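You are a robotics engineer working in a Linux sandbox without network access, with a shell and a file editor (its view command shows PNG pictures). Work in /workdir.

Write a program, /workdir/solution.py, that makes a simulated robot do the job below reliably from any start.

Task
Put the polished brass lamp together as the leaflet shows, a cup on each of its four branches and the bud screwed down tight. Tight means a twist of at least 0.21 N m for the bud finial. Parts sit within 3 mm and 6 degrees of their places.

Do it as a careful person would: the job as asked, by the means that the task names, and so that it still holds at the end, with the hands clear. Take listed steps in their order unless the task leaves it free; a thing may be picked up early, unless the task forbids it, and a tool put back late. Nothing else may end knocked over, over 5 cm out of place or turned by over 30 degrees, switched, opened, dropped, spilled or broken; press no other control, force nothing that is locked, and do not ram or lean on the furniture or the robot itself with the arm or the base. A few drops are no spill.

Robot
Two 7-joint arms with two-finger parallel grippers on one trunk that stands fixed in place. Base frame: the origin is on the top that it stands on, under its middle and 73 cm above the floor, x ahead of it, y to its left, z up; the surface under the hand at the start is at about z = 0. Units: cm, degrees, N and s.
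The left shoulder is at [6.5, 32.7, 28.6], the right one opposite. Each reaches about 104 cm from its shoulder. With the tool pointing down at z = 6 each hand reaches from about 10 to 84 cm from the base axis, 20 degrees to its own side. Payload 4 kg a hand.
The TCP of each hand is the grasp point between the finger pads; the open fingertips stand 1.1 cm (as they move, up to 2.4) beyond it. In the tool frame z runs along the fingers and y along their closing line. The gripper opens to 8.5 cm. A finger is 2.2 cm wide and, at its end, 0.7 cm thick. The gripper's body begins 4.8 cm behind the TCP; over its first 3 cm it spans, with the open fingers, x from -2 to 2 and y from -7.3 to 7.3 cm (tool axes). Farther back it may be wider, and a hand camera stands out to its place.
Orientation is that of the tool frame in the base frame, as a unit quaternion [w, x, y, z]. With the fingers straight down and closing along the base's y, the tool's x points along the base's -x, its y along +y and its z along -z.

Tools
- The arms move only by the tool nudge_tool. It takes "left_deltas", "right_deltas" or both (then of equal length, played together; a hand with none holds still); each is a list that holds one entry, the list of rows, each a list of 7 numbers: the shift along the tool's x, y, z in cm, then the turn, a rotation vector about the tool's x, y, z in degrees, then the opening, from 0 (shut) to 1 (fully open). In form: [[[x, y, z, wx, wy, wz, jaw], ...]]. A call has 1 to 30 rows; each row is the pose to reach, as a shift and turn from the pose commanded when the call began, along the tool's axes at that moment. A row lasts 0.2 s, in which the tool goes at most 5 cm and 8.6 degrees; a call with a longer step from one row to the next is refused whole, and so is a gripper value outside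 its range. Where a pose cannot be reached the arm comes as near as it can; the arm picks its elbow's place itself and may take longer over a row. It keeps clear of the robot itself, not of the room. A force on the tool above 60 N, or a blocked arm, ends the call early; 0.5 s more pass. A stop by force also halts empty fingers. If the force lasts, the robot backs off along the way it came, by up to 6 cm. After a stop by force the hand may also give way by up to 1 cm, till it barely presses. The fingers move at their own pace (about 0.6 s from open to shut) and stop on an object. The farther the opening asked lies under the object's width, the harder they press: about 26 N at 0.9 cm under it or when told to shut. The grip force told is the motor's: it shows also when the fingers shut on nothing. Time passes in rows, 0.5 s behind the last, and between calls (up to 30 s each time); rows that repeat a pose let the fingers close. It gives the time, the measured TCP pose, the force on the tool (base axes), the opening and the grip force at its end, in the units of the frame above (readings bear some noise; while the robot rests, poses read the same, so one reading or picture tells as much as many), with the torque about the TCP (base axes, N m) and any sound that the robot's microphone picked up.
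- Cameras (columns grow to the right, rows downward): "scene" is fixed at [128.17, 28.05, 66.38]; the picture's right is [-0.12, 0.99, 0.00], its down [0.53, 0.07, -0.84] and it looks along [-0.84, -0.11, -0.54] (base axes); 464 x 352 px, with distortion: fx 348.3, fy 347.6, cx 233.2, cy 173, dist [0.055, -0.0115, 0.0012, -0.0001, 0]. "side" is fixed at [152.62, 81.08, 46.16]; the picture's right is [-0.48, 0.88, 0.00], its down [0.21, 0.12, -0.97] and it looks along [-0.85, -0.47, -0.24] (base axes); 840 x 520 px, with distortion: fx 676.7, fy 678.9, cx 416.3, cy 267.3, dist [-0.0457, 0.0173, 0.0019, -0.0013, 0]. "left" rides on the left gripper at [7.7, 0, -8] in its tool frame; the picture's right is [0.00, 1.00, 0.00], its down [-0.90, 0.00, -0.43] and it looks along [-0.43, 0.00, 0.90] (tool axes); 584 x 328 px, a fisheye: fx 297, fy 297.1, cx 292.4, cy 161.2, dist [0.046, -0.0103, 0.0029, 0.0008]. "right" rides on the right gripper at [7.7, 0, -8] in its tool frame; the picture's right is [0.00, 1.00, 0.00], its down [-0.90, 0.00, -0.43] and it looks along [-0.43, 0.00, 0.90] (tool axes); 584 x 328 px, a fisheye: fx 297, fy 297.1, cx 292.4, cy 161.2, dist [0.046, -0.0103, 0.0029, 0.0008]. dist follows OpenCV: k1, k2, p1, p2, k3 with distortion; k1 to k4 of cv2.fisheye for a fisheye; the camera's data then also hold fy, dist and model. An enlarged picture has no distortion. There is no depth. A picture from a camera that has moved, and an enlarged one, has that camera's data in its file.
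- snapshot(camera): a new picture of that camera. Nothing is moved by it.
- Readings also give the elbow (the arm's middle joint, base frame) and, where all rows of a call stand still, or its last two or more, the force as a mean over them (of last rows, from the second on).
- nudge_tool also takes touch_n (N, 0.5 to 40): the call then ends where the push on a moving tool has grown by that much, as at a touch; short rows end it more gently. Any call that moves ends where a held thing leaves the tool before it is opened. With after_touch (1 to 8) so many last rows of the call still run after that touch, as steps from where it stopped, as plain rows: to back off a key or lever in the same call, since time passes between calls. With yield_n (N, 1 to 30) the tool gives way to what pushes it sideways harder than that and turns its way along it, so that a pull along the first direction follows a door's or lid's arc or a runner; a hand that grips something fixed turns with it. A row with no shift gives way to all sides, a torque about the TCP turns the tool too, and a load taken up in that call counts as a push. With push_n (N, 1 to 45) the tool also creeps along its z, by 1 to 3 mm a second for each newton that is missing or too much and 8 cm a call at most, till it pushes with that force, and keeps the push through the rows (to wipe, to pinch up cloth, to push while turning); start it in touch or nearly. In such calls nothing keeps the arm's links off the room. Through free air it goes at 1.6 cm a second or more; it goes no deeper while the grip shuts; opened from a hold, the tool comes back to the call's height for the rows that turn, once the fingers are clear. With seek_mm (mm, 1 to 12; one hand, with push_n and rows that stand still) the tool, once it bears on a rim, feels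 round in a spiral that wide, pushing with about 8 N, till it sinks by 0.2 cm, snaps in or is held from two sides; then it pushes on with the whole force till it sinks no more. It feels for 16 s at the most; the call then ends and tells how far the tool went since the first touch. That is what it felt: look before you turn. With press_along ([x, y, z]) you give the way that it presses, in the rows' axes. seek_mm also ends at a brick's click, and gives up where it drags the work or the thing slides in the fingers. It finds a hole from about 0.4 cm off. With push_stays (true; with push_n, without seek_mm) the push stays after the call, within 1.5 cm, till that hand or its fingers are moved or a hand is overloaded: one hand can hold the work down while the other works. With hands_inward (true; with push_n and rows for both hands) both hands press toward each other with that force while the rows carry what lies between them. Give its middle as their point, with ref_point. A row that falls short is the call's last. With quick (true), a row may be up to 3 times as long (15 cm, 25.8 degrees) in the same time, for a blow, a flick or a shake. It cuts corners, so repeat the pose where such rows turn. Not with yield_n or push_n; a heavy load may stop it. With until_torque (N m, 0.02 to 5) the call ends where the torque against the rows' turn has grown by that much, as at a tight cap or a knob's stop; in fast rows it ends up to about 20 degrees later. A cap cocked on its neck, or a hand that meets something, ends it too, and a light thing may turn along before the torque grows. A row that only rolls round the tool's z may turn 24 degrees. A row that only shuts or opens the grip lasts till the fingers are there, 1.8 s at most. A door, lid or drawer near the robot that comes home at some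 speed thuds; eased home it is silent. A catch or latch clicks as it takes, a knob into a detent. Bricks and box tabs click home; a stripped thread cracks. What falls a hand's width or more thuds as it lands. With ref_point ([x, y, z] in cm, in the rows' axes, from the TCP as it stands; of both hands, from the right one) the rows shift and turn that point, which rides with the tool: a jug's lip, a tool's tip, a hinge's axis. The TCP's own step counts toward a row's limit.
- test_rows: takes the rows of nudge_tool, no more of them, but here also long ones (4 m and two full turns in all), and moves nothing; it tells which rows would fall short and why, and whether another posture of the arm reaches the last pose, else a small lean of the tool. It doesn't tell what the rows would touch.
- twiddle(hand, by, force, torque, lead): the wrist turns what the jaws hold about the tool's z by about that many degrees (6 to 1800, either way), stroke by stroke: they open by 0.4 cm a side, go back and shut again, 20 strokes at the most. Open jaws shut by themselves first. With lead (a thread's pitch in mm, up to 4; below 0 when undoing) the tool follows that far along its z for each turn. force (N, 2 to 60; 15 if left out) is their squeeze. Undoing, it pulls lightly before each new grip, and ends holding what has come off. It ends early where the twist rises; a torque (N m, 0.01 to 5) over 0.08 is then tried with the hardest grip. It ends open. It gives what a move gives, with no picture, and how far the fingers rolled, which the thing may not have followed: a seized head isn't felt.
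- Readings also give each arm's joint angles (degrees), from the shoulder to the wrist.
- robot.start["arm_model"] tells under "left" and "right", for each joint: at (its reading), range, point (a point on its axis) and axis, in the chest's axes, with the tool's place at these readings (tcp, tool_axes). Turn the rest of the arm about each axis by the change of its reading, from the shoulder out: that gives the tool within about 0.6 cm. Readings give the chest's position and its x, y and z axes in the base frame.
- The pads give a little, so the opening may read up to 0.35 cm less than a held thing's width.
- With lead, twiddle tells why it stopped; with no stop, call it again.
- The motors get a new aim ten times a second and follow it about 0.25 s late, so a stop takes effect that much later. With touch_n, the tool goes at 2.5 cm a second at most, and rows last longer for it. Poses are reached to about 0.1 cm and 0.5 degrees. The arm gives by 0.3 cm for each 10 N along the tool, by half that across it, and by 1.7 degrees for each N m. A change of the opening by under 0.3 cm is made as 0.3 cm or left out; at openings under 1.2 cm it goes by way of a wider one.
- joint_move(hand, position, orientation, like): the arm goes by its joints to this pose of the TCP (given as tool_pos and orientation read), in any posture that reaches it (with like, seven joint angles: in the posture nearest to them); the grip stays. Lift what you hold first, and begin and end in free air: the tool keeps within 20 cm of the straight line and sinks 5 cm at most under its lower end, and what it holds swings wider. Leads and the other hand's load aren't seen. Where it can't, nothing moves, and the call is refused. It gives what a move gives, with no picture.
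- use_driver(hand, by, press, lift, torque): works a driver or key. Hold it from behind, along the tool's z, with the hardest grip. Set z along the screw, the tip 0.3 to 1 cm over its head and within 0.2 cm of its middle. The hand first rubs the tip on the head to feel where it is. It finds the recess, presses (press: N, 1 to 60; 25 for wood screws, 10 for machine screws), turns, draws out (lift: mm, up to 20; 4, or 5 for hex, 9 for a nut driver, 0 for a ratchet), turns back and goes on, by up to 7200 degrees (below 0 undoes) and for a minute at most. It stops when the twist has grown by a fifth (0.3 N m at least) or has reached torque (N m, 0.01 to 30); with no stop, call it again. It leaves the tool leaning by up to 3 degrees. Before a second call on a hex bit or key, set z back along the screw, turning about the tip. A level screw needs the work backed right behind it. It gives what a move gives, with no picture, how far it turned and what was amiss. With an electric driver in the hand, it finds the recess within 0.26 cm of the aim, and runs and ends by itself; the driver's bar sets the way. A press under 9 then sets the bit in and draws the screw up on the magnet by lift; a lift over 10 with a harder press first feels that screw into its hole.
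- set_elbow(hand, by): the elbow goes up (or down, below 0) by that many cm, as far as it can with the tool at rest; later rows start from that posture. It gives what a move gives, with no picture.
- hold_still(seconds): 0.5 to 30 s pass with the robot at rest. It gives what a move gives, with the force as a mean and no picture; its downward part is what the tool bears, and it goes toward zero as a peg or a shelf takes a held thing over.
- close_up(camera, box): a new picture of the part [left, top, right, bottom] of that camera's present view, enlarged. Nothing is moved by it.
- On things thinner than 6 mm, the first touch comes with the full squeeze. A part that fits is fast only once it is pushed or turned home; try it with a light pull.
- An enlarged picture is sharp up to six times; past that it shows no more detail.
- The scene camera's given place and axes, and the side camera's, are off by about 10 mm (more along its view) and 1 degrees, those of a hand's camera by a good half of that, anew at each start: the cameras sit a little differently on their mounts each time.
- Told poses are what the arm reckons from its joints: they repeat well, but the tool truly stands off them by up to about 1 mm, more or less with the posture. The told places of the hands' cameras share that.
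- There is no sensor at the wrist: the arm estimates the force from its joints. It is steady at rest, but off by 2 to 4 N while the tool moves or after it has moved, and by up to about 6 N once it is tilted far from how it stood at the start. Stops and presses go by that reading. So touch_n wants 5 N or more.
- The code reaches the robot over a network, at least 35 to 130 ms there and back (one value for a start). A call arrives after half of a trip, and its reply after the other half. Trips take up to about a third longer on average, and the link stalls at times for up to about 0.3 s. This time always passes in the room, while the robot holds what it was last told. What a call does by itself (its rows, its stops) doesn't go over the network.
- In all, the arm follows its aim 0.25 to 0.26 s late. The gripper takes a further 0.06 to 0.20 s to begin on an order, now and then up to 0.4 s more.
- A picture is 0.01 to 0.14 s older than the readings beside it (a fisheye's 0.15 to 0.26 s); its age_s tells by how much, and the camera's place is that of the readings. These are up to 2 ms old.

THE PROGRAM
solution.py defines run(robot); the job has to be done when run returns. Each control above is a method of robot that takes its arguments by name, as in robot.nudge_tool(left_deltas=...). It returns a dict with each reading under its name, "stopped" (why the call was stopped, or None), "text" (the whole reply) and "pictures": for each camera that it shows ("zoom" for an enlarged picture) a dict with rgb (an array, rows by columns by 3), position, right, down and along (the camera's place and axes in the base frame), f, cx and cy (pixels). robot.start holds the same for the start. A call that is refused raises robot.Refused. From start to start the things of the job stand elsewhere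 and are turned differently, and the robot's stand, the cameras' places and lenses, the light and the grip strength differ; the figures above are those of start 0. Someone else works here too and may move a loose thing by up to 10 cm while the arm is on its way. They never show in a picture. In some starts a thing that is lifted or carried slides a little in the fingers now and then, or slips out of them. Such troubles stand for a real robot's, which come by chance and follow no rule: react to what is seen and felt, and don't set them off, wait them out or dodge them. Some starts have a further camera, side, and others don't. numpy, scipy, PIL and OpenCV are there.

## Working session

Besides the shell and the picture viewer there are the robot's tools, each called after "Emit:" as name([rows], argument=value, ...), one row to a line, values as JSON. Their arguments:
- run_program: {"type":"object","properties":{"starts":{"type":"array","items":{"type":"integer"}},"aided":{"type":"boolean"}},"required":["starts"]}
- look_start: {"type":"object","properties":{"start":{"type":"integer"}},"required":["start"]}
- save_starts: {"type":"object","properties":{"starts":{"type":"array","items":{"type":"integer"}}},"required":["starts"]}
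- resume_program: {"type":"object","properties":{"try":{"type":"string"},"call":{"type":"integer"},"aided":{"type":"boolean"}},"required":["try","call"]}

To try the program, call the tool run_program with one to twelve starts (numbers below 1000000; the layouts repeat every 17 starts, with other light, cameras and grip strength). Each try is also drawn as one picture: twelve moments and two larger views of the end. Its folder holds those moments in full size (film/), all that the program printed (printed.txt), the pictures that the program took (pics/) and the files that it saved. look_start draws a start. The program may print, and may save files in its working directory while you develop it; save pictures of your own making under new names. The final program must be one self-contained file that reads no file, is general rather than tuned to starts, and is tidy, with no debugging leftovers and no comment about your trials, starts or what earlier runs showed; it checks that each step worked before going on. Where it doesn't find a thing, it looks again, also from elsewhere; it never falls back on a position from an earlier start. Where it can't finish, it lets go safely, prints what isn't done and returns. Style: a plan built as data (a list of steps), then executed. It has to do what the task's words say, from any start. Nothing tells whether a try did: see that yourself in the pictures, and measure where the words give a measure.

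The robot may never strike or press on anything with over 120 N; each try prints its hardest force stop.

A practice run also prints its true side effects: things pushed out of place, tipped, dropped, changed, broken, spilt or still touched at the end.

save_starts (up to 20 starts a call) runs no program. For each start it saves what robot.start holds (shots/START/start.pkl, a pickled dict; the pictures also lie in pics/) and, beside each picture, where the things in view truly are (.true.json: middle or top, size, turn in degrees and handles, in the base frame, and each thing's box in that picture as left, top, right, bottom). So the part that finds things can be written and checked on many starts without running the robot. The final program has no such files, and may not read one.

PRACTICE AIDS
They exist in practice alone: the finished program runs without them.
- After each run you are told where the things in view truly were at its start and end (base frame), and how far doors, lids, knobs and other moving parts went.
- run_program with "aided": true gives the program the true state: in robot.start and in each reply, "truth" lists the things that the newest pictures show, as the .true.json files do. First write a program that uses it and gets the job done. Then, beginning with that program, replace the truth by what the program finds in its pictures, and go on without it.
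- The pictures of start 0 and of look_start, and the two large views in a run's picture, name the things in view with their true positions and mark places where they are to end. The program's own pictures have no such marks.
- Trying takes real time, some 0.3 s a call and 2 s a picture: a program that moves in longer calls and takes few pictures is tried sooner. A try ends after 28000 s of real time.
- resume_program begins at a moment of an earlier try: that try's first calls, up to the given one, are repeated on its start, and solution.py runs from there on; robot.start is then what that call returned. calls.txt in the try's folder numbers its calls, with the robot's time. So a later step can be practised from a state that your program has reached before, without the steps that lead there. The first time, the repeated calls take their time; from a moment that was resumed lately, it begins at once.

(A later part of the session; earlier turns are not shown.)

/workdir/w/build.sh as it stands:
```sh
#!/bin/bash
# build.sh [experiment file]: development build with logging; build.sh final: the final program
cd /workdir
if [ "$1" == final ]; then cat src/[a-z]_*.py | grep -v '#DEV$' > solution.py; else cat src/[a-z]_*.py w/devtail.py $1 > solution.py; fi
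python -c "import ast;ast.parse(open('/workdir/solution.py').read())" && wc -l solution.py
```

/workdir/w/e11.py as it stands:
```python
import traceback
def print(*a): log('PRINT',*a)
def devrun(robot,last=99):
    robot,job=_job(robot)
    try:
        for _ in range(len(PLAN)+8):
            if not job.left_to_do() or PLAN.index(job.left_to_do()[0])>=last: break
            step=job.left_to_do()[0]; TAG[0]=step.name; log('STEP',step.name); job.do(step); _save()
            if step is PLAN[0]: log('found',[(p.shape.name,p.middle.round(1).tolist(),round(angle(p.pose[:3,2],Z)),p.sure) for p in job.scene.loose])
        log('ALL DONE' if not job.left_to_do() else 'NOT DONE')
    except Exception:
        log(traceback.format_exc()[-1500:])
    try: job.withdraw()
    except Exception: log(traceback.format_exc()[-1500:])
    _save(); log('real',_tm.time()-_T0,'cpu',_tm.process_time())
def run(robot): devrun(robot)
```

```bash
cd /workdir; cat src/l_job.py; cat w/devtail.py; cat w/dev.py
```

```text
# ------------------------------------------------------------------------------------------------------ job

@dataclass
class Survey:
    """Find the foot, on which all else is built, and the loose parts."""
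    name: str

    def advance(self, job):
        """Do the next thing that the step needs. Tells whether the step is over."""
        find_loose(job.hands, KIT, get_bearings(job.hands))
        job.built[self.name] = job.scene.lamp[0]
        return True


@dataclass
class Put:
    """Put a part on what an earlier step put in place: at this pose in its frame, from so high above it."""
    name: str
    shape: Shape
    on: str
    at: np.ndarray
    depth: float

    def advance(self, job):
        seat = Seat(self.shape, job.built[self.on], self.at, self.depth)
        for hand in job.hands:
            if part := hand.held:
                job.clear_up_doubts()
                if part.shape is self.shape and put_on(hand, seat):
                    return job.adopt(self.name, part, seat)
                return job.regrip(hand, seat)
        if part := job.fallen_onto(seat):
            if seat.offset(part.pose)[1] < HOME:
                return job.adopt(self.name, part, seat)
            return take_off(job.hands, part, seat)
        job.clear_up_doubts()
        return job.fetch(seat)


@dataclass
class Tighten:
    """Screw down what an earlier step put on the rod, to this height and with this torque in N m."""
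    name: str
    part: str
    height: float
    torque: float

    def advance(self, job):
        bud, foot = job.built[self.part], job.built["foot"]
        job.clear_up_doubts()
        firm = screw_down(job.hands, bud, self.torque)
        views = inspect(job.hands, apply(foot.pose, 14 * Z), (35, 50))
        follow(foot, views, FLAT)
        bud.pose = foot.pose @ shift(self.height * Z)
        follow(bud, views, SLIDING, doubted=foot)
        if not firm or bud.pose[2, 3] > self.height + 0.3:
            raise Trouble("the bud is not down and tight")
        job.built[self.name] = bud
        return True


@dataclass
class Check:
    """See that the parts of these steps are still on their seats; where one is not, its step is to do again."""
    name: str
    parts: list

    def advance(self, job):
        foot = job.built["foot"]
        job.clear_up_doubts()
        views = inspect(job.hands, apply(foot.pose, 12 * Z))
        follow(foot, views, FLAT)
        for name in self.parts:
            if locate(job.built[name], views, ALOFT) is None:
                job.disown(name)
        if all(name in job.built for name in self.parts):
            job.built[self.name] = foot
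        return True


def on_rod(name, shape, height):
    return Put(name, shape, "foot", shift(height * Z), FOOT.height - height)


PLAN = [
    Survey("foot"),
    on_rod("stout stem", STOUT, 5.4),
    on_rod("hub", HUB, 9.4),
    *(Put(f"branch {k}", BRANCH, "hub", socket, 1.7) for k, socket in enumerate(SOCKETS, 1)),
    on_rod("slim stem", SLIM, 11.6),
    on_rod("dish", DISH, 16.6),
    on_rod("bud", BUD, 19.75),
    Tighten("tightening the bud", "bud", 19.0, 0.21),
    *(Put(f"cup {k}", CUP, f"branch {k}", shift(PIN), 1.0) for k in (1, 2, 3, 4)),
    Check("last look", [f"cup {k}" for k in (1, 2, 3, 4)])]


class Job:
    """The hands, what is known of the table, and how far the lamp has got."""

    def __init__(self, robot):
        self.scene = Scene()
        self.hands = left, right = Hand(robot, "left", self.scene), Hand(robot, "right", self.scene)
        left.other, right.other = right, left
        self.built, self.failed = {}, []

    def left_to_do(self):
        return [step for step in PLAN if step.name not in self.built]

    def missing(self):
        """The kinds of the parts that are neither on the lamp nor in a hand."""
        kinds = list(KIT)
        for part in self.scene.lamp[1:] + [hand.held for hand in self.hands if hand.held]:
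            kinds.remove(part.shape)
        return kinds

    def clear_up_doubts(self):
        """Look for the lamp and for loose parts that were not where they should be, or not seen well."""
        scene, searched = self.scene, False
        if not scene.lamp[0].sure:
            find_lamp(self.hands)
        scene.floor = LOW
        for _ in KIT:
            doubtful = [part for part in scene.loose if not part.sure and all(part is not hand.held for hand in self.hands)]
            if doubtful and not review(self.hands, doubtful[0].middle):
                doubtful[0].sure = True
                if not searched:
                    find_loose(self.hands, self.missing())
                searched = True
        scene.floor = GRAZE

    def fallen_onto(self, seat):
        """The part, if one has left the fingers above this seat and is now seen on it."""
        for part in self.scene.loose:
            if part.shape is seat.shape and not part.sure and seat.offset(part.pose)[0] < 1.5:
                views = inspect(self.hands, apply(seat.pose, seat.shape.middle), (35, 50))
                for height in np.arange(0, min(seat.depth, 1.7), 0.6):
                    trial = Thing(part.shape, shift(height * Z) @ seat.matched(part.pose))
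                    pose = locate(trial, views, (0.1, 0.1, 0.4, 2, 2, 10))
                    if pose is not None:
                        part.pose, part.sure = pose, True
                        return part
        return None

    def fetch(self, seat):
        """Pick up a part for the seat. If none is free, the fingers may brush a neighbour, or it is taken away."""
        scene = self.scene
        parts = [part for part in scene.loose if part.shape is seat.shape]
        if not parts:
            find_loose(self.hands, self.missing())
            raise Trouble(f"no {seat.shape.name} was seen")
        neighbours = [[other] for other in scene.loose if other not in parts
                      and any(np.linalg.norm(other.middle - part.middle) < 10 for part in parts)]
        for berth, choice in [(BERTH, parts), (-0.15, parts), *product([BERTH], neighbours)]:
            for thing in [scene.fixtures[0], *scene.loose]:
                thing.berth = berth
            if option := choose(self.hands, choice, seat, self.failed):
                break
        else:
            for part in parts:
                part.sure = False
            raise Trouble(f"no {seat.shape.name} can be gripped")
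        part, stance = option
        log('   take', stance.hand.side, _pp(part.pose), 'lean %.0f' % angle(stance.grip.tool[:3, 2], -Z), 'w', stance.grip.width, 'cost %.1f' % stance.cost, 'tool', stance.contact[:3, 2])  #DEV
        self.failed.append(stance.contact)
        take(stance, part)
        self.failed.pop()

    def regrip(self, hand, seat):
        """Get rid of a grip that does not suit the seat."""
        if not (hand.held.shape is seat.shape is BRANCH and hand_over(hand, seat)):
            put_away(hand)

    def adopt(self, name, part, seat):
        log('   seated', untwist(inverse(seat.matched(part.pose)) @ part.pose).round(2))  #DEV
        part.pose, part.berth = seat.matched(part.pose), BERTH
        self.scene.loose.remove(part)
        self.scene.lamp.append(part)
        seat.base.riders.append(part)
        self.built[name] = part
        return True

    def disown(self, name):
        part = self.built.pop(name)
        self.scene.lamp.remove(part)
        self.scene.loose.append(part)
        part.sure = False
        for thing in self.scene.lamp:
            thing.riders = [rider for rider in thing.riders if rider is not part]

    def do(self, step):
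        for _ in range(14):
            _checkpoint(self)  #DEV
            try:
                if step.advance(self):
                    return
            except (Trouble, self.hands[0].robot.Refused) as trouble:
                print(f"{step.name}: {trouble}")
                log('TROUBLE', trouble)  #DEV
        raise Trouble("too many attempts")

    def withdraw(self):
        """Put down what is still held, and take the hands away."""
        for hand in self.hands:
            try:
                if hand.held:
                    put_away(hand)
                hand.park()
            except (Trouble, hand.robot.Refused) as trouble:
                print(trouble)


def run(robot):
    job = Job(robot)
    try:
        for _ in range(len(PLAN) + 8):
            if job.left_to_do():
                job.do(job.left_to_do()[0])
    except Trouble as trouble:
        print(f"Giving up: {trouble}.")
    job.withdraw()
    left = ", ".join(step.name for step in job.left_to_do())
    print(f"Not done: {left}." if left else "The lamp is put together.")
# ---- development logging (not part of the final program)
import pickle as _pk, time as _tm
np.set_printoptions(suppress=True, linewidth=200, precision=2)
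_F=open('trace.txt','w',buffering=1)
def log(*a): _F.write(' '.join(map(str,a))+'\n')
_LOG=[]; _T0=_tm.time(); TAG=['']
_vi=View.__init__
def _vinit(self,picture,hand):
    _vi(self,picture,hand); self.n=len(_LOG)
    _LOG.append(dict({k:v for k,v in picture.items() if k!='rgb'},png=cv2.imencode('.jpg',picture['rgb'][:,:,::-1],[cv2.IMWRITE_JPEG_QUALITY,98,cv2.IMWRITE_JPEG_SAMPLING_FACTOR,cv2.IMWRITE_JPEG_SAMPLING_FACTOR_444])[1],side=hand.side,w=hand.width,T=hand.pose,q=hand.posture,camera=hand.camera,mount=hand.mount,tag=TAG[0],
        things=[(t.shape.name,t.pose) for t in hand.scene.things()],held=hand.held and (hand.held.shape.name,hand.hold)))
View.__init__=_vinit
def _save():
    for k in range(0,len(_LOG),120): _pk.dump(_LOG[k:k+120],open('log%d.pkl'%(k//120),'wb'))
def _pp(p): return '(%.2f %.2f %.2f) z[%.2f %.2f %.2f] x[%.2f %.2f %.2f]'%(*p[:3,3],*p[:3,2],*p[:3,0])
class _Robot:
    def __init__(s,r): s._r=r; s.start=r.start; s.Refused=r.Refused; s.n=0
    def __getattr__(s,name):
        f=getattr(s._r,name)
        def g(**kw):
            s.n+=1
            try: r=f(**kw)
            except Exception as e:
                log('   #%d'%s.n,name,'REFUSED',e,{k:np.round(v,1).tolist() if isinstance(v,list) and name=='joint_move' else '' for k,v in kw.items()}); raise
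            if name not in('close_up','snapshot','hold_still','test_rows'):
                side=kw.get('hand') or ('left' if 'left_deltas' in kw else 'right'); o={k:v for k,v in kw.items() if k not in('hand','position','orientation','like') and 'deltas' not in k}
                extra=np.round(kw[side+'_deltas'][0][-1],2).tolist() if name=='nudge_tool' else ''
                if name=='joint_move': extra='q %s dq %.0f'%(np.round(r[side+'_joint angles']).astype(int).tolist(),abs(np.array(r[side+'_joint angles'])-kw['like']).max())
                known=('clock','left','right','chest'); rest=' | '.join(l for l in r['text'].split('\n') if l and not l.startswith(known))
                log('   #%d %.0fs/%.0f'%(s.n,r['clock'],_tm.time()-_T0),name[:5],side[0],extra,o or '','->',r[side+'_tool_pos'],'F',r[side+'_wrist_force'],'w',r[side+'_grip_width'],rest.replace('the commanded pose now lies on the row\'s line, as far along as the tool got','').replace('the force on the tool changed by as much as was asked','TOUCH')[:500])
            s.last=r; return r
        return g
_SH={s.name:s for s in (FOOT,STOUT,HUB,SLIM,DISH,BUD,CUP,BRANCH,LEAFLET,PARTS_BOARD,BRANCH_BOARD)}
_CK={}; _RESUME=None
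def _checkpoint(job):
    if not job.built: return
    sc=job.scene; allt=sc.fixtures+sc.lamp+sc.loose; ix=lambda t: None if t is None else allt.index(t)
    gi=lambda h: h.held and grips(h.held.shape).index(h.grip)
    st=dict(things=[(t.shape.name,t.pose,t.berth,[ix(r) for r in t.riders],t.sure) for t in allt],counts=(len(sc.fixtures),len(sc.lamp)),table=sc.table.corners,floor=sc.floor,
        built={k:ix(t) for k,t in job.built.items()},failed=job.failed,
        hands=[dict(lens={k:v for k,v in h.lens.items() if k!='rgb'},size=h.lens['rgb'].shape,held=ix(h.held),grip=gi(h),**{k:getattr(h,k) for k in ('camera','mount','aim','opening','hold','posture')}) for h in job.hands])
    n=job.hands[0].robot.n; _CK[n]=st; log('CHECKPOINT',n); _pk.dump(_CK,open('ckpt.pkl','wb'))
def _restore(robot,st):
    robot.start=dict(robot.start,pictures={s:dict(h['lens'],rgb=np.zeros(h['size'],np.uint8)) for s,h in zip(('left','right'),st['hands'])})
    job=Job(robot); sc=job.scene; allt=[Thing(_SH[n],p,b,[],su) for n,p,b,r,su in st['things']]
    for t,e in zip(allt,st['things']): t.riders=[allt[k] for k in e[3]]
    a,b=st['counts']; sc.fixtures,sc.lamp,sc.loose=allt[:a],allt[a:a+b],allt[a+b:]; sc.table=Outline(st['table']); sc.floor=st['floor']
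    job.built={k:allt[i] for k,i in st['built'].items()}; job.failed=st['failed']
    for h,d in zip(job.hands,st['hands']):
        for k in ('camera','mount','aim','opening','hold'): setattr(h,k,d[k])
        if d['held'] is not None: h.held=allt[d['held']]; h.grip=grips(h.held.shape)[d['grip']]
    return job
def _job(robot):
    robot=_Robot(robot)
    if _RESUME is None: return robot,Job(robot)
    import base64
    n,st=_pk.loads(base64.b64decode(_RESUME)); robot.n=n
    r=robot._r.hold_still(seconds=.5); robot.n+=1; robot.start=r
    return robot,_restore(robot,st)
def brass_share(view, shape, pose, screens):
    eye=view.pose[:3,3]; pts=apply(pose,shape.skin[::4]); at=view.pixels(pts); keep=view.holds(at,2)
    for sh,p in [(view.fingers[0],view.pose@view.fingers[1]),*((t.shape,t.pose) for t in screens)]:
        b=inverse(p); keep[keep]=~sh.hides(apply(b,pts[keep]),apply(b,eye),.05)
    return view.sample(at[keep][None])[...,3].mean()/255 if keep.any() else 0
def hook(*a): pass
def hook2(*a): pass
import traceback
def print(*a): log('PRINT',*a)
_DONE=[]
def devrun(robot,first=0,last=99):
    robot,job=_job(robot)
    try:
        if not job.built: TAG[0]='survey'; job.survey(); log('found',[(p.shape.name,p.middle.round(1).tolist(),round(angle(p.pose[:3,2],Z)),p.sure) for p in job.scene.loose])
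        for step in PLAN[first:last]:
            if step.name in job.built or isinstance(step,Tighten) and 'cup 1' in job.built: continue
            TAG[0]=step.name; log('STEP',step.name); job.do(step); _save()
        log('ALL DONE')
    except Exception:
        log(traceback.format_exc()[-1500:])
    try: job.withdraw()
    except Exception: log(traceback.format_exc()[-1500:])
    _save(); log('real',_tm.time()-_T0,'cpu',_tm.process_time())
import sys, pickle, time, glob, json, os
os.chdir('/workdir')
_src=''.join(open(f).read() for f in sorted(glob.glob('/workdir/src/[a-z]_*.py')))
open('/workdir/w/_all.py','w').write(_src); exec(compile(_src,'/workdir/w/_all.py','exec'))
np.set_printoptions(suppress=True,linewidth=200,precision=3)
class Stub:
    def __init__(s,camera,width=8.5): s.camera=camera; s.mount=np.eye(4); s.width=width
def mkview(p,hand):
    hand.width=p['w']; v=View(p,hand); v.p=p; return v
def oldlog(n):
    L=pickle.load(open(f'/workdir/runs/009_start{n}/log.pkl','rb')); S=[p for p in L if p['tag']=='station']
    hands={p['side']:Stub(inverse(p['T'])@told_camera(p)) for p in S}
    return [mkview(stitched([S[k+j] for j in (0,3,4,7,1,2,5,6)]),hands[S[k]['side']]) for k in range(0,len(S),8)],hands
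def pp(pose): return '(%.2f %.2f %.2f) yaw %.1f tilt %.1f'%(*pose[:3,3],np.degrees(np.arctan2(pose[1,0],pose[0,0])),angle(pose[:3,2],Z))
def draw(view,items,scale=1,crop=None,im=None):
    if im is None: im=view.rgb[:,:,::-1].copy()
    box=(0,0,*view.size)
    if crop:
        sh,pose=items[0]; c=view.pixels(apply(pose,sh.middle)); r=crop*view.f/apply(inverse(view.pose)@pose,sh.middle)[2]; box=(c[0]-r,c[1]-r,2*r,2*r)
    k=scale/box[2] if scale>10 else scale
    M=np.array([[k,0,-box[0]*k],[0,k,-box[1]*k]],float); im=cv2.warpAffine(im,M,(int(round(box[2]*k)),int(round(box[3]*k))),flags=cv2.INTER_CUBIC)
    for sh,pose in items:
        pr=Probe(view,sh,inverse(view.pose)@pose,.12,[view.fingers])
        if not pr.count: continue
        pl,tr=pr.match(np.zeros(pr.count),.03)
        for a,t in zip(pr.at,tr): cv2.circle(im,tuple(np.int32((a-box[:2])*k*16)),14,(0,255,0) if t>.2 else (255,0,255),-1,cv2.LINE_AA,4)
    return im
def tile(ims,cols,name='w/m.png'):
    h=max(i.shape[0] for i in ims); w=max(i.shape[1] for i in ims)
    ims=[cv2.copyMakeBorder(i,0,h-i.shape[0],0,w-i.shape[1],0) for i in ims]; ims+=[ims[0]*0]*(-len(ims)%cols)
    cv2.imwrite(name,np.vstack([np.hstack(ims[k:k+cols]) for k in range(0,len(ims),cols)]))
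def calib(views,things,hands,rounds=((1.5,1,.6),COARSE)):
    # things: [(shape,pose,leeway)]
    for reaches in rounds:
        def sights(x):
            x=x.reshape(-1,6); m={h:h.mount@twist(y) for h,y in zip(hands,x)}; P=[p@twist(y) for (s,p,l),y in zip(things,x[len(hands):])]
            return [(v,s,inverse(v.told@m[v.hand])@P[k],()) for k,(s,p,l) in enumerate(things) for v in views if v.holds(v.pixels(apply(p,s.middle)),-100)]
        x,sup=adjust(sights,[1,1,1,1.5,1.5,1.5]*len(hands)+[a for t in things for a in t[2]],reaches); x=x.reshape(-1,6)
        for h,y in zip(hands,x): h.mount=h.mount@twist(y)
        things=[(s,p@twist(y),l) for (s,p,l),y in zip(things,x[len(hands):])]
    return things,sup
def reshape(sightings,piece,reach=.2):
    # least-squares shifts of a piece's corners; sightings: (view,shape,pose)
    O=piece.profile if isinstance(piece,Lathe) else piece.section; n=len(O.corners); rows=[];rhs=[];ws=[]
    for v,sh,pose in sightings:
        rel=inverse(v.pose)@pose; pr=Probe(v,sh,rel,reach,[v.fingers])
        if not pr.count: continue
        pl,tr=pr.match(np.zeros(pr.count),reach*.4); P=apply(piece.back,pr.points)
        if isinstance(piece,Lathe): q=np.c_[np.hypot(P[:,0],P[:,1]),P[:,2]]; e1=unit(P*[1,1,0]); ok=np.ones(len(P),bool)
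        else: q=P[:,[0,2]]; e1=P*0+X; ok=abs(P[:,1])<piece.half+1e-6
        s=np.clip(np.einsum('nkj,kj->nk',q[:,None]-O.corners,O.sides)/np.maximum((O.sides**2).sum(1),1e-9),0,1); d=np.linalg.norm(q[:,None]-O.corners-s[...,None]*O.sides,axis=2)
        k=d.argmin(1); s=s[np.arange(len(k)),k]; ok&=d.min(1)<1e-3
        def J(e): return np.sum((v.project(apply(rel,pr.points+1e-3*e@piece.pose[:3,:3].T))-pr.at)*pr.across,1)*pr.pixel/1e-3
        j1,j2,j3=J(e1),J(P*0+Z),J(np.sign(P[:,1:2])*Y)
        for i in np.flatnonzero(ok):
            r=np.zeros(2*n+1); r[2*k[i]:2*k[i]+2]+=(1-s[i])*np.array([j1[i],j2[i]]); k2=(k[i]+1)%n; r[2*k2:2*k2+2]+=s[i]*np.array([j1[i],j2[i]])
            if isinstance(piece,Prism): r[-1]=j3[i]
            rows.append(r); rhs.append(pl[i]); ws.append(tr[i]/(tr[i]+.25))
    Jm,b,w=map(np.array,(rows,rhs,ws)); x=np.zeros(2*n+1)
    for it in range(15):
        ww=w/(1+((Jm@x-b)/.025)**2); N=(Jm.T*ww)@Jm; x=np.linalg.solve(N+np.eye(2*n+1)*.5,Jm.T@(ww*b))
    for c,d,m in zip(O.corners,x[:-1].reshape(-1,2),np.diag(N)[:-1].reshape(-1,2)): print('  ',c,'->',(c+d).round(3),m.round())
    if isinstance(piece,Prism): print('   thickness',2*(piece.half+x[-1]))
    return O.corners+x[:-1].reshape(-1,2)

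def truth(n):
    out={}
    for f in sorted(glob.glob(f'/workdir/shots/{n}/pics/*.true.json')):
        for x in json.load(open(f))['things']: out[x['name'],tuple(x['centre'])]=x
    return list(out.values())
import types
def fake(n):
    s=pickle.load(open(f'/workdir/shots/{n}/start.pkl','rb')); rb=types.SimpleNamespace(start=s); sc=Scene(); L,R=Hand(rb,'left',sc),Hand(rb,'right',sc); L.other,R.other=R,L
    return sc,L,R
def teleport(h,q): h.posture=q; h.aim=h.pose=h.arm.forward(q)[1]
SHAPES={s.name:s for s in (FOOT,STOUT,HUB,SLIM,DISH,BUD,CUP,BRANCH,LEAFLET,PARTS_BOARD,BRANCH_BOARD,POST,ARM_BASE)}
def readlog(d): return [p for f in sorted(glob.glob(f'/workdir/runs/{d}/log*.pkl')) for p in pickle.load(open(f,'rb'))]
def logview(p,hand=None):
    if hand is None: hand=Stub(p['camera']); hand.mount=p['mount']; hand.side=p['side']
    return mkview(dict(p,rgb=cv2.imdecode(p['png'],1)[:,:,::-1].copy()),hand)
def surveylog(d):
    L=readlog(d); hands={p['side']:Stub(p['camera']) for p in L}
    return [logview(p,hands[p['side']]) for p in L if p['tag'] in('station','foot')],hands
def calibrated(n):
    C=pickle.load(open('w/cal11.pkl','rb'))[n]; V,hands=surveylog(f'011_start{n}')
    for s,h in hands.items(): h.mount=C[0][s]; h.side=s
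    return V,hands,[Thing(SHAPES[k],p) for k,p in C[1]]
DBG=lambda *a: None
TN={'stout lamp stem':STOUT,'branch hub':HUB,'slim lamp stem':SLIM,'crown dish':DISH,'lamp branch':BRANCH,'wick cup':CUP,'bud finial':BUD}
def scene_of(V,F):
    sc=Scene(); pl=Overhead(V[:6]); [pl.clear(f) for f in F]; sc.table=pl.table(); sc.lamp=F[:1]; sc.fixtures=F[1:]; sc.floor=.12; return sc
def compare(n,P):
    out=[]; left=list(P)
    for x in truth(n):
        if x['name'] in TN:
            c=[p for p in left if p.shape is TN[x['name']]]
            if not c: out.append('MISSING '+x['name']+str(x['centre'])); continue
            p=min(c,key=lambda p:np.linalg.norm(p.middle-x['centre'])); d=np.linalg.norm(p.middle-x['centre']); dt=angle(p.pose[:3,2],Z)-x['tilt']
            if d<3: left.remove(p)
            if d>.4 or abs(dt)>6: out.append('%s %s d %.1f tilt %.0f/%d'%(x['name'],x['centre'],d,dt+x['tilt'],x['tilt']))
    return out+['EXTRA %s %s'%(p.shape.name,p.middle.round(1)) for p in left]
def world(n):
    sc,L,R=fake(n); C=pickle.load(open('w/cal11.pkl','rb'))[n]; F=[Thing(SHAPES[k],p) for k,p in C[1]]
    F[1].berth=.3; F[2].berth=F[3].berth=GRAZE; sc.lamp=F[:1]; sc.fixtures=F[1:]; sc.floor=GRAZE
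    sc.loose=[Thing(SHAPES[k],sc.rested(SHAPES[k],p)) for k,p in pickle.load(open(f'w/parts{n}.pkl','rb'))]
    for h in (L,R): teleport(h,h.home)
    return sc,L,R
def log(*a): print(*a)
def _pp(p): return '(%.2f %.2f %.2f) z[%.2f %.2f %.2f] x[%.2f %.2f %.2f]'%(*p[:3,3],*p[:3,2],*p[:3,0])
def offline(run,call):
    # the job at a checkpoint, with the arms where the trace last had them
    import re
    g=globals(); src=open('/workdir/w/devtail.py').read(); exec(src[src.index('_SH='):src.index('def _job')],g)
    st=pickle.load(open(f'runs/{run}/ckpt.pkl','rb'))[call]; rb=types.SimpleNamespace(start=pickle.load(open('shots/0/start.pkl','rb')),Refused=KeyError,n=0)
    job=_restore(rb,st)
    for h,d in zip(job.hands,st['hands']):
        q=[l for l in open(f'runs/{run}/trace.txt') if re.match(r'   #\d+ \S+ joint '+h.side[0],l) and int(l.split()[0][1:])<=call][-1]
        q=np.array(eval(re.search(r'q (\[.*?\])',q).group(1)),float); o,s=h.arm.solve(h.aim[None]); h.posture=d.get('posture',o[0][abs(o[0]-q).sum(1).argmin()]); h.pose=h.aim; h.width=h.grip.width if h.held else h.opening
    return job
def survey22(n,perturb=None):
    # the views of run 022 with fresh mounts; perturb: (true mounts, new true mounts) by side
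    L=readlog(f'022_start{n}'); hands={p['side']:Stub(p['camera']) for p in L}; V=[]
    for s,h in hands.items(): h.side=s
    for p in L:
        if not np.allclose(p['mount'],np.eye(4)): break
        V.append(logview(p,hands[p['side']]))
    return V,[hands['left'],hands['right']]
def truefoot(n): return np.array([x for x in truth(n%17) if x['name']=='lamp foot'][0]['centre'][:2])
def viewsupport(v,shape,pose,reach=.12):
    pr=Probe(v,shape,inverse(v.pose)@pose,reach,[v.fingers])
    return pr.match(np.zeros(pr.count),.2*reach)[1].mean() if pr.count>12 else np.nan
QUIET=[0]
def log(*a): QUIET[0] or print(*a)
```

```bash
cd /workdir; w/build.sh w/e11.py; cat w/tr.sh; cat w/resume.sh; df -h /workdir | tail -1; du -sh runs
```

```text
2346 solution.py
#!/bin/bash
# tr.sh run: the outline of a trace
grep -aE '^(STEP|TROUBLE|ALL|real|   take|   seated|      (short|pushed|twiddle|lamp|crown)|Trace|[A-Za-z<_>.]*(Error|Trouble)|PRINT Giv)|REFUSED' /workdir/runs/$1/trace.txt | sed -E 's/ z\[[^]]*\] x\[[^]]*\]//; s/ tool \[.*//; s/ +/ /g' | cut -c1-${2:-110} | tr '\n' '|' | sed 's/|STEP/\nSTEP/g'; echo
#!/bin/bash
# resume.sh experiment run call
cd /workdir; w/build.sh $1
python - <<PY
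import pickle,base64
ck=pickle.load(open('runs/$2/ckpt.pkl','rb')); print(list(ck))
open('solution.py','a').write('\n_RESUME=%r\n'%base64.b64encode(pickle.dumps(($3,ck[$3]))))
PY
/dev/vda        252G  2.3G   79G   3% /
647M	runs
```

Emit:
run_program(starts=[12,15,16,3,5,8,24,1,2,4,9,10])

```text
start 12: the program ran to its end; ended at 2583 s after 1229 calls; force stops 0; side effects: none; picture: runs/024_start12/film.png
truly, at the start (base frame, cm): lamp foot middle [34.3, 9.8, 10.1], turned 26.0 degrees; stout lamp stem middle [37.4, 36.2, 2.8], turned -143.0 degrees; branch hub middle [46.0, 26.3, 1.9], turned 46.0 degrees; slim lamp stem middle [68.0, 20.9, 1.2], turned 42.0 degrees; crown dish middle [53.3, 46.2, 2.0], turned 67.0 degrees; lamp branch middle [5.5, -9.3, 1.1], turned -131.0 degrees; lamp branch middle [17.3, -22.2, 1.5], turned -116.0 degrees; lamp branch middle [41.4, -14.6, 0.7], turned 97.0 degrees; lamp branch middle [16.7, 0.8, 1.4], turned -109.0 degrees; wick cup middle [57.7, 30.2, 2.2], turned 107.0 degrees; wick cup middle [60.9, 36.2, 2.2], turned 47.0 degrees; wick cup middle [60.9, 17.8, 1.7], turned 45.0 degrees; wick cup middle [71.8, 29.2, 1.7], turned -148.0 degrees; bud finial middle [44.5, 39.8, 2.0], turned 166.0 degrees; lamp parts board middle [52.6, 32.4, 0.4], turned 46.0 degrees; brass lamp leaflet middle [37.6, 58.4, 13.3], turned 45.0 degrees
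truly, at the end (base frame, cm): lamp foot middle [34.3, 9.8, 10.1], turned 26.0 degrees; stout lamp stem middle [34.3, 9.7, 7.4], turned -23.0 degrees; branch hub middle [34.3, 9.7, 10.5], turned 59.0 degrees; slim lamp stem middle [34.3, 9.8, 14.1], turned -60.0 degrees; crown dish middle [34.3, 9.8, 17.8], turned -31.0 degrees; lamp branch middle [31.4, 4.8, 12.3], turned -121.0 degrees; lamp branch middle [37.2, 14.7, 12.3], turned 59.0 degrees; lamp branch middle [29.3, 12.7, 12.3], turned 149.0 degrees; lamp branch middle [39.3, 6.8, 12.3], turned -31.0 degrees; wick cup middle [39.0, 17.8, 15.2], turned 78.0 degrees; wick cup middle [26.3, 14.5, 15.2], turned -13.0 degrees; wick cup middle [29.6, 1.7, 15.2], turned 59.0 degrees; wick cup middle [42.3, 5.0, 15.2], turned 98.0 degrees; bud finial middle [34.3, 9.8, 21.6], turned 173.0 degrees; brass lamp leaflet middle [37.6, 58.4, 13.3], turned 45.0 degrees

start 15: the program ran to its end; ended at 2060 s after 905 calls; force stops 0; side effects: none; picture: runs/024_start15/film.png
truly, at the start (base frame, cm): lamp foot middle [19.5, 3.8, 10.1], turned -27.0 degrees; stout lamp stem middle [41.8, -18.7, 2.8], turned -101.0 degrees; branch hub middle [25.8, -16.7, 1.9], turned -94.0 degrees; slim lamp stem middle [21.7, -28.0, 3.3], turned -62.0 degrees; crown dish middle [40.8, -35.4, 2.0], turned 178.0 degrees; lamp branch middle [22.5, 42.1, 1.3], turned -90.0 degrees; lamp branch middle [34.5, 40.6, 2.1], turned 2.0 degrees; lamp branch middle [32.8, 22.3, 2.5], turned -168.0 degrees; lamp branch middle [17.5, 21.7, 1.5], turned -18.0 degrees; wick cup middle [29.2, -26.0, 2.2], turned -101.0 degrees; wick cup middle [27.1, -35.9, 2.2], turned 146.0 degrees; wick cup middle [15.0, -18.7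, 1.7], turned -124.0 degrees; wick cup middle [13.7, -31.3, 1.7], turned -55.0 degrees; bud finial middle [44.6, -24.3, 2.0], turned 30.0 degrees; brass lamp leaflet middle [60.0, -31.5, 13.3], turned -93.0 degrees; lamp parts board middle [30.8, -25.8, 0.4], turned -101.0 degrees
truly, at the end (base frame, cm): lamp foot middle [19.5, 3.8, 10.1], turned -27.0 degrees; stout lamp stem middle [19.5, 3.8, 7.4], turned -128.0 degrees; branch hub middle [19.5, 3.9, 10.5], turned -121.0 degrees; slim lamp stem middle [19.6, 3.9, 14.1], turned -77.0 degrees; crown dish middle [19.6, 3.8, 17.8], turned -98.0 degrees; lamp branch middle [16.5, -1.1, 12.3], turned -121.0 degrees; lamp branch middle [14.5, 6.8, 12.3], turned 149.0 degrees; lamp branch middle [24.4, 0.9, 12.3], turned -31.0 degrees; lamp branch middle [22.4, 8.9, 12.3], turned 59.0 degrees; wick cup middle [27.5, -0.9, 15.2], turned -116.0 degrees; wick cup middle [24.2, 11.9, 15.2], turned -135.0 degrees; wick cup middle [11.5, 8.7, 15.2], turned -144.0 degrees; wick cup middle [14.8, -4.2, 15.2], turned 53.0 degrees; bud finial middle [19.5, 3.8, 21.6], turned -71.0 degrees

start 16: the program did not end by itself; ended at 860 s after 423 calls; force stops 0; side effects: bl high is still touched; picture: runs/024_start16/film.png
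truly, at the start (base frame, cm): lamp foot middle [17.9, -5.7, 10.1], turned -147.0 degrees; stout lamp stem middle [41.3, -30.5, 2.8], turned 50.0 degrees; branch hub middle [31.0, -24.9, 1.9], turned -91.0 degrees; slim lamp stem middle [17.9, -28.3, 3.3], turned -35.0 degrees; crown dish middle [38.6, -41.0, 2.0], turned -91.0 degrees; lamp branch middle [16.4, 24.9, 1.2], turned -126.0 degrees; lamp branch middle [31.0, 31.1, 2.7], turned 76.0 degrees; lamp branch middle [32.4, 21.0, 2.5], turned 132.0 degrees; lamp branch middle [44.3, 1.0, 0.7], turned 152.0 degrees; wick cup middle [28.8, -34.3, 2.2], turned -91.0 degrees; wick cup middle [28.6, -42.3, 2.2], turned -91.0 degrees; wick cup middle [18.9, -36.5, 2.2], turned 152.0 degrees; wick cup middle [17.6, -44.6, 2.2], turned -177.0 degrees; bud finial middle [33.8, -32.4, 2.0], turned 131.0 degrees; brass lamp leaflet middle [61.0, -38.4, 13.3], turned -90.0 degrees; lamp parts board middle [30.3, -33.9, 0.4], turned -91.0 degrees
truly, at the end (base frame, cm): lamp foot middle [18.0, -5.8, 10.1], turned -147.0 degrees; stout lamp stem middle [18.1, -5.8, 7.4], turned 0.0 degrees; branch hub middle [18.0, -5.9, 10.5], turned -76.0 degrees; slim lamp stem middle [18.1, -5.8, 26.2], turned -66.0 degrees; crown dish middle [38.6, -41.0, 2.0], turned -91.0 degrees; lamp branch middle [12.4, -7.2, 12.3], turned -166.0 degrees; lamp branch middle [16.7, -0.3, 12.3], turned 104.0 degrees; lamp branch middle [23.7, -4.5, 12.3], turned 14.0 degrees; lamp branch middle [19.4, -11.5, 12.3], turned -76.0 degrees; wick cup middle [28.8, -34.3, 2.2], turned -91.0 degrees; wick cup middle [28.6, -42.3, 2.2], turned -91.0 degrees; wick cup middle [18.9, -36.5, 2.2], turned 152.0 degrees; wick cup middle [17.6, -44.6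, 2.2], turned -177.0 degrees; bud finial middle [33.8, -32.4, 2.0], turned 131.0 degrees; branch board middle [23.7, 21.6, 1.3], turned -179.0 degrees; lamp parts board middle [30.3, -33.9, 0.4], turned -91.0 degrees

start 3: the simulator could not run this start; take another

start 5: the program ran to its end; ended at 1826 s after 788 calls; force stops 0; side effects: none; picture: runs/024_start5/film.png
truly, at the start (base frame, cm): lamp foot middle [20.9, -5.6, 10.1], turned 163.0 degrees; stout lamp stem middle [38.9, -24.4, 2.8], turned -134.0 degrees; branch hub middle [31.0, -26.0, 1.9], turned -90.0 degrees; slim lamp stem middle [12.6, -25.2, 1.2], turned -85.0 degrees; crown dish middle [40.4, -46.0, 2.0], turned 114.0 degrees; lamp branch middle [20.8, 29.0, 2.7], turned 144.0 degrees; lamp branch middle [34.5, 36.9, 1.1], turned -110.0 degrees; lamp branch middle [11.9, 13.4, 0.9], turned -41.0 degrees; lamp branch middle [22.4, 14.3, 3.3], turned 177.0 degrees; wick cup middle [29.0, -35.5, 2.2], turned -90.0 degrees; wick cup middle [26.7, -46.5, 2.2], turned 87.0 degrees; wick cup middle [19.8, -33.3, 2.2], turned -29.0 degrees; wick cup middle [18.0, -45.3, 2.2], turned -176.0 degrees; bud finial middle [48.7, -36.9, 1.2], turned 16.0 degrees; brass lamp leaflet middle [59.9, -36.4, 13.3], turned -90.0 degrees; lamp parts board middle [30.5, -35.0, 0.4], turned -90.0 degrees
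truly, at the end (base frame, cm): lamp foot middle [20.9, -5.6, 10.1], turned 163.0 degrees; stout lamp stem middle [20.8, -5.5, 7.4], turned 172.0 degrees; branch hub middle [20.8, -5.6, 10.5], turned -61.0 degrees; slim lamp stem middle [20.9, -5.6, 14.1], turned -88.0 degrees; crown dish middle [20.8, -5.5, 17.8], turned -170.0 degrees; lamp branch middle [18.1, -0.5, 12.3], turned 119.0 degrees; lamp branch middle [15.8, -8.4, 12.3], turned -151.0 degrees; lamp branch middle [23.7, -10.6, 12.3], turned -61.0 degrees; lamp branch middle [25.9, -2.8, 12.3], turned 29.0 degrees; wick cup middle [16.4, 2.6, 15.2], turned -95.0 degrees; wick cup middle [25.4, -13.7, 15.2], turned -179.0 degrees; wick cup middle [29.0, -1.1, 15.2], turned 45.0 degrees; wick cup middle [12.7, -10.1, 15.2], turned 122.0 degrees; bud finial middle [20.9, -5.6, 21.6], turned -155.0 degrees

start 8: the program did not end by itself; ended at 629 s after 356 calls; force stops 0; side effects: bl branch is still touched; picture: runs/024_start8/film.png
truly, at the start (base frame, cm): lamp foot middle [32.9, -19.7, 10.1], turned 113.0 degrees; stout lamp stem middle [40.0, -36.0, 2.8], turned -90.0 degrees; branch hub middle [31.0, -36.0, 1.9], turned -90.0 degrees; slim lamp stem middle [23.6, -37.3, 3.3], turned 34.0 degrees; crown dish middle [42.0, -53.6, 2.0], turned 49.0 degrees; lamp branch middle [15.6, 22.3, 1.2], turned 25.0 degrees; lamp branch middle [32.2, 16.8, 2.1], turned -65.0 degrees; lamp branch middle [16.3, 9.5, 1.5], turned 70.0 degrees; lamp branch middle [20.8, 1.3, 3.3], turned 172.0 degrees; wick cup middle [29.4, -43.3, 2.2], turned -87.0 degrees; wick cup middle [29.4, -56.7, 2.2], turned 22.0 degrees; wick cup middle [19.0, -50.0, 2.2], turned 39.0 degrees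; wick cup middle [13.7, -34.3, 1.7], turned -113.0 degrees; bud finial middle [43.3, -40.6, 2.0], turned 67.0 degrees; brass lamp leaflet middle [60.2, -49.7, 13.3], turned -92.0 degrees; lamp parts board middle [30.5, -45.0, 0.4], turned -90.0 degrees
truly, at the end (base frame, cm): lamp foot middle [32.9, -19.7, 10.1], turned 113.0 degrees; stout lamp stem middle [32.9, -19.6, 7.4], turned -62.0 degrees; branch hub middle [32.9, -19.7, 10.5], turned -75.0 degrees; slim lamp stem middle [23.6, -37.3, 3.3], turned 34.0 degrees; crown dish middle [42.0, -53.6, 2.0], turned 49.0 degrees; lamp branch middle [15.6, 22.3, 1.2], turned 25.0 degrees; lamp branch middle [38.4, -18.2, 12.3], turned 15.0 degrees; lamp branch middle [27.3, -21.2, 26.2], turned -165.0 degrees; lamp branch middle [31.4, -14.1, 12.3], turned 105.0 degrees; wick cup middle [29.4, -43.3, 2.2], turned -87.0 degrees; wick cup middle [29.4, -56.7, 2.2], turned 22.0 degrees; wick cup middle [19.0, -50.0, 2.2], turned 39.0 degrees; wick cup middle [13.7, -34.3, 1.7], turned -113.0 degrees; bud finial middle [43.3, -40.6, 2.0], turned 67.0 degrees; lamp parts board middle [30.5, -45.0, 0.4], turned -90.0 degrees; branch board middle [22.3, 10.4, 1.3], turned 172.0 degrees

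start 24: the program did not end by itself; ended at 416 s after 227 calls; force stops 0; side effects: bl branch is still touched; picture: runs/024_start24/film.png
truly, at the start (base frame, cm): lamp foot middle [17.1, -1.1, 10.1], turned 90.0 degrees; stout lamp stem middle [16.2, -14.5, 2.4], turned -122.0 degrees; branch hub middle [32.4, -16.3, 1.9], turned -98.0 degrees; slim lamp stem middle [23.0, -14.9, 3.3], turned -98.0 degrees; crown dish middle [41.0, -35.7, 2.0], turned 93.0 degrees; lamp branch middle [16.0, 35.1, 1.5], turned 94.0 degrees; lamp branch middle [17.6, 19.2, 1.5], turned -105.0 degrees; lamp branch middle [32.8, 17.8, 2.1], turned -63.0 degrees; lamp branch middle [20.0, 51.0, 0.7], turned -55.0 degrees; wick cup middle [31.2, -27.2, 2.2], turned 16.0 degrees; wick cup middle [27.8, -33.3, 2.2], turned -98.0 degrees; wick cup middle [18.1, -23.7, 2.2], turned -33.0 degrees; wick cup middle [16.7, -34.4, 2.2], turned -46.0 degrees; bud finial middle [42.0, -23.6, 2.0], turned 155.0 degrees; brass lamp leaflet middle [59.3, -26.0, 13.3], turned -85.0 degrees; lamp parts board middle [30.6, -25.1, 0.4], turned -98.0 degrees
truly, at the end (base frame, cm): lamp foot middle [17.1, -1.2, 10.1], turned 90.0 degrees; stout lamp stem middle [17.1, -1.2, 7.4], turned -108.0 degrees; branch hub middle [17.0, -1.2, 10.5], turned -134.0 degrees; slim lamp stem middle [23.0, -14.9, 3.3], turned -98.0 degrees; crown dish middle [41.0, -35.7, 2.0], turned 93.0 degrees; lamp branch middle [16.0, 35.1, 1.5], turned 94.0 degrees; lamp branch middle [17.6, 19.2, 1.5], turned -105.0 degrees; lamp branch middle [21.1, 3.0, 15.9], turned 45.0 degrees; lamp branch middle [20.0, 51.0, 0.7], turned -55.0 degrees; wick cup middle [31.2, -27.2, 2.2], turned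 16.0 degrees; wick cup middle [27.8, -33.3, 2.2], turned -98.0 degrees; wick cup middle [18.1, -23.7, 2.2], turned -33.0 degrees; wick cup middle [16.7, -34.4, 2.2], turned -46.0 degrees; bud finial middle [42.0, -23.6, 2.0], turned 155.0 degrees; lamp parts board middle [30.6, -25.1, 0.4], turned -98.0 degrees; branch board middle [23.6, 28.9, 1.3], turned -180.0 degrees

start 1: the program ran to its end; ended at 1675 s after 718 calls; force stops 0; side effects: none; picture: runs/024_start1/film.png
truly, at the start (base frame, cm): lamp foot middle [25.2, 3.5, 10.1], turned -175.0 degrees; stout lamp stem middle [40.3, -18.4, 2.8], turned -92.0 degrees; branch hub middle [28.8, -17.3, 1.9], turned -76.0 degrees; slim lamp stem middle [36.1, -26.0, 3.3], turned 31.0 degrees; crown dish middle [38.8, -34.3, 2.0], turned -92.0 degrees; lamp branch middle [15.1, 42.1, 1.1], turned -16.0 degrees; lamp branch middle [33.4, 41.4, 1.2], turned 162.0 degrees; lamp branch middle [16.9, 16.0, 1.2], turned 39.0 degrees; lamp branch middle [32.6, 17.9, 2.7], turned -94.0 degrees; wick cup middle [29.2, -25.4, 2.2], turned -54.0 degrees; wick cup middle [28.8, -35.5, 2.2], turned -92.0 degrees; wick cup middle [14.1, -28.9, 1.7], turned -90.0 degrees; wick cup middle [20.8, -35.3, 2.2], turned -92.0 degrees; bud finial middle [42.6, -27.5, 2.0], turned -88.0 degrees; brass lamp leaflet middle [57.6, -21.9, 13.3], turned -93.0 degrees; lamp parts board middle [30.5, -27.1, 0.4], turned -92.0 degrees
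truly, at the end (base frame, cm): lamp foot middle [25.2, 3.5, 10.1], turned -175.0 degrees; stout lamp stem middle [25.3, 3.4, 7.4], turned -52.0 degrees; branch hub middle [25.2, 3.5, 10.5], turned -120.0 degrees; slim lamp stem middle [25.2, 3.5, 14.1], turned -6.0 degrees; crown dish middle [25.2, 3.5, 17.8], turned -81.0 degrees; lamp branch middle [28.1, 8.5, 12.3], turned 60.0 degrees; lamp branch middle [22.2, -1.5, 12.3], turned -120.0 degrees; lamp branch middle [20.2, 6.4, 12.3], turned 150.0 degrees; lamp branch middle [30.2, 0.6, 12.3], turned -30.0 degrees; wick cup middle [33.3, -1.2, 15.2], turned -52.0 degrees; wick cup middle [17.1, 8.2, 15.2], turned -153.0 degrees; wick cup middle [20.4, -4.5, 15.2], turned -153.0 degrees; wick cup middle [29.9, 11.5, 15.2], turned -62.0 degrees; bud finial middle [25.2, 3.5, 21.6], turned -5.0 degrees

start 2: the simulator could not run this start; take another

start 4: the program did not end by itself; ended at 364 s after 195 calls; force stops 0; side effects: bl branch is still touched; picture: runs/024_start4/film.png
truly, at the start (base frame, cm): lamp foot middle [28.2, -18.8, 10.1], turned 161.0 degrees; stout lamp stem middle [43.1, -35.8, 2.8], turned 163.0 degrees; branch hub middle [29.8, -34.3, 1.9], turned -43.0 degrees; slim lamp stem middle [16.7, -36.2, 3.3], turned -174.0 degrees; crown dish middle [39.0, -52.0, 2.0], turned -90.0 degrees; lamp branch middle [21.8, 7.9, 1.5], turned -62.0 degrees; lamp branch middle [30.8, 3.8, 2.5], turned 82.0 degrees; lamp branch middle [22.1, 19.9, 1.2], turned -133.0 degrees; lamp branch middle [45.5, -14.7, 0.7], turned -179.0 degrees; wick cup middle [29.0, -45.5, 2.2], turned -90.0 degrees; wick cup middle [29.0, -53.5, 2.2], turned -90.0 degrees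; wick cup middle [21.0, -45.5, 2.2], turned -90.0 degrees; wick cup middle [20.1, -52.5, 2.2], turned -169.0 degrees; bud finial middle [22.2, -38.0, 2.0], turned -104.0 degrees; brass lamp leaflet middle [59.0, -41.7, 13.3], turned -95.0 degrees; lamp parts board middle [30.5, -45.0, 0.4], turned -90.0 degrees
truly, at the end (base frame, cm): lamp foot middle [28.2, -18.8, 10.1], turned 161.0 degrees; stout lamp stem middle [28.2, -18.7, 7.4], turned -167.0 degrees; branch hub middle [28.2, -18.8, 10.5], turned -75.0 degrees; slim lamp stem middle [16.7, -36.2, 3.3], turned -174.0 degrees; crown dish middle [39.0, -52.0, 2.0], turned -90.0 degrees; lamp branch middle [21.8, 7.9, 1.5], turned -62.0 degrees; lamp branch middle [33.7, -17.2, 26.2], turned 14.0 degrees; lamp branch middle [22.1, 19.9, 1.2], turned -133.0 degrees; lamp branch middle [45.5, -14.7, 0.7], turned -179.0 degrees; wick cup middle [29.0, -45.5, 2.2], turned -90.0 degrees; wick cup middle [29.0, -53.5, 2.2], turned -90.0 degrees; wick cup middle [21.0, -45.5, 2.2], turned -90.0 degrees; wick cup middle [20.1, -52.5, 2.2], turned -169.0 degrees; bud finial middle [22.2, -38.0, 2.0], turned -104.0 degrees; lamp parts board middle [30.5, -45.0, 0.4], turned -90.0 degrees; brass lamp leaflet middle [59.0, -41.7, 13.3], turned -95.0 degrees

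start 9: the program ran to its end; ended at 1028 s after 491 calls; force stops 0; side effects: none; picture: runs/024_start9/film.png
truly, at the start (base frame, cm): lamp foot middle [23.6, -0.2, 10.1], turned 71.0 degrees; stout lamp stem middle [42.7, -15.4, 2.8], turned -102.0 degrees; branch hub middle [34.3, -16.8, 1.9], turned 58.0 degrees; slim lamp stem middle [23.3, -20.9, 3.3], turned -149.0 degrees; crown dish middle [42.8, -35.9, 2.0], turned -159.0 degrees; lamp branch middle [16.5, 24.7, 1.2], turned -87.0 degrees; lamp branch middle [18.2, 36.8, 1.2], turned -107.0 degrees; lamp branch middle [32.7, 16.2, 1.3], turned 66.0 degrees; lamp branch middle [29.3, 41.1, 2.7], turned 9.0 degrees; wick cup middle [14.9, -23.4, 1.7], turned -28.0 degrees; wick cup middle [29.4, -34.3, 2.2], turned -90.0 degrees; wick cup middle [15.4, -14.5, 1.4], turned 159.0 degrees; wick cup middle [14.1, -31.0, 1.7], turned 154.0 degrees; bud finial middle [43.6, -20.9, 2.0], turned 94.0 degrees; brass lamp leaflet middle [60.2, -26.0, 13.3], turned -92.0 degrees; lamp parts board middle [30.9, -25.8, 0.4], turned -90.0 degrees
truly, at the end (base frame, cm): lamp foot middle [23.6, -0.2, 10.1], turned 71.0 degrees; stout lamp stem middle [23.6, -0.2, 7.4], turned -131.0 degrees; branch hub middle [23.6, -0.2, 10.5], turned 45.0 degrees; slim lamp stem middle [23.3, -20.9, 3.3], turned -149.0 degrees; crown dish middle [42.8, -35.9, 2.0], turned -159.0 degrees; lamp branch middle [19.5, 3.8, 12.3], turned 135.0 degrees; lamp branch middle [18.2, 36.8, 1.2], turned -107.0 degrees; lamp branch middle [48.0, 11.9, 0.7], turned 90.0 degrees; lamp branch middle [27.6, 3.9, 12.3], turned 45.0 degrees; wick cup middle [14.9, -23.4, 1.7], turned -28.0 degrees; wick cup middle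 [29.4, -34.3, 2.2], turned -90.0 degrees; wick cup middle [15.4, -14.5, 1.4], turned 159.0 degrees; wick cup middle [14.1, -31.0, 1.7], turned 154.0 degrees; bud finial middle [43.6, -20.9, 2.0], turned 94.0 degrees

start 10: the program ran to its end; ended at 2302 s after 1023 calls; force stops 0; side effects: none; picture: runs/024_start10/film.png
truly, at the start (base frame, cm): lamp foot middle [32.1, -17.6, 10.1], turned 108.0 degrees; stout lamp stem middle [40.0, -36.0, 2.8], turned -90.0 degrees; branch hub middle [31.0, -36.0, 1.9], turned -90.0 degrees; slim lamp stem middle [40.3, -42.2, 3.3], turned 77.0 degrees; crown dish middle [42.7, -56.4, 2.0], turned -99.0 degrees; lamp branch middle [15.5, 21.4, 0.9], turned 82.0 degrees; lamp branch middle [18.3, 15.5, 1.2], turned -83.0 degrees; lamp branch middle [26.7, 8.6, 3.3], turned -172.0 degrees; lamp branch middle [27.6, 2.4, 3.3], turned -172.0 degrees; wick cup middle [29.0, -45.5, 2.2], turned -90.0 degrees; wick cup middle [29.0, -53.5, 2.2], turned -90.0 degrees; wick cup middle [14.0, -34.3, 1.7], turned -149.0 degrees; wick cup middle [22.5, -45.9, 2.2], turned 60.0 degrees; bud finial middle [41.3, -47.7, 2.0], turned -57.0 degrees; lamp parts board middle [30.5, -45.0, 0.4], turned -90.0 degrees; brass lamp leaflet middle [59.6, -45.5, 13.3], turned -88.0 degrees
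truly, at the end (base frame, cm): lamp foot middle [32.1, -17.6, 10.1], turned 108.0 degrees; stout lamp stem middle [32.1, -17.6, 7.4], turned -112.0 degrees; branch hub middle [32.1, -17.5, 10.5], turned -75.0 degrees; slim lamp stem middle [32.1, -17.6, 14.1], turned 115.0 degrees; crown dish middle [32.1, -17.5, 17.8], turned -38.0 degrees; lamp branch middle [26.5, -19.0, 12.3], turned -165.0 degrees; lamp branch middle [33.6, -23.1, 12.3], turned -75.0 degrees; lamp branch middle [37.7, -16.0, 12.3], turned 15.0 degrees; lamp branch middle [30.6, -11.9, 12.3], turned 105.0 degrees; wick cup middle [29.7, -8.5, 15.2], turned 31.0 degrees; wick cup middle [41.1, -15.1, 15.2], turned -89.0 degrees; wick cup middle [34.5, -26.6, 15.2], turned 136.0 degrees; wick cup middle [23.1, -20.0, 15.2], turned 29.0 degrees; bud finial middle [32.1, -17.6, 21.6], turned 83.0 degrees
```

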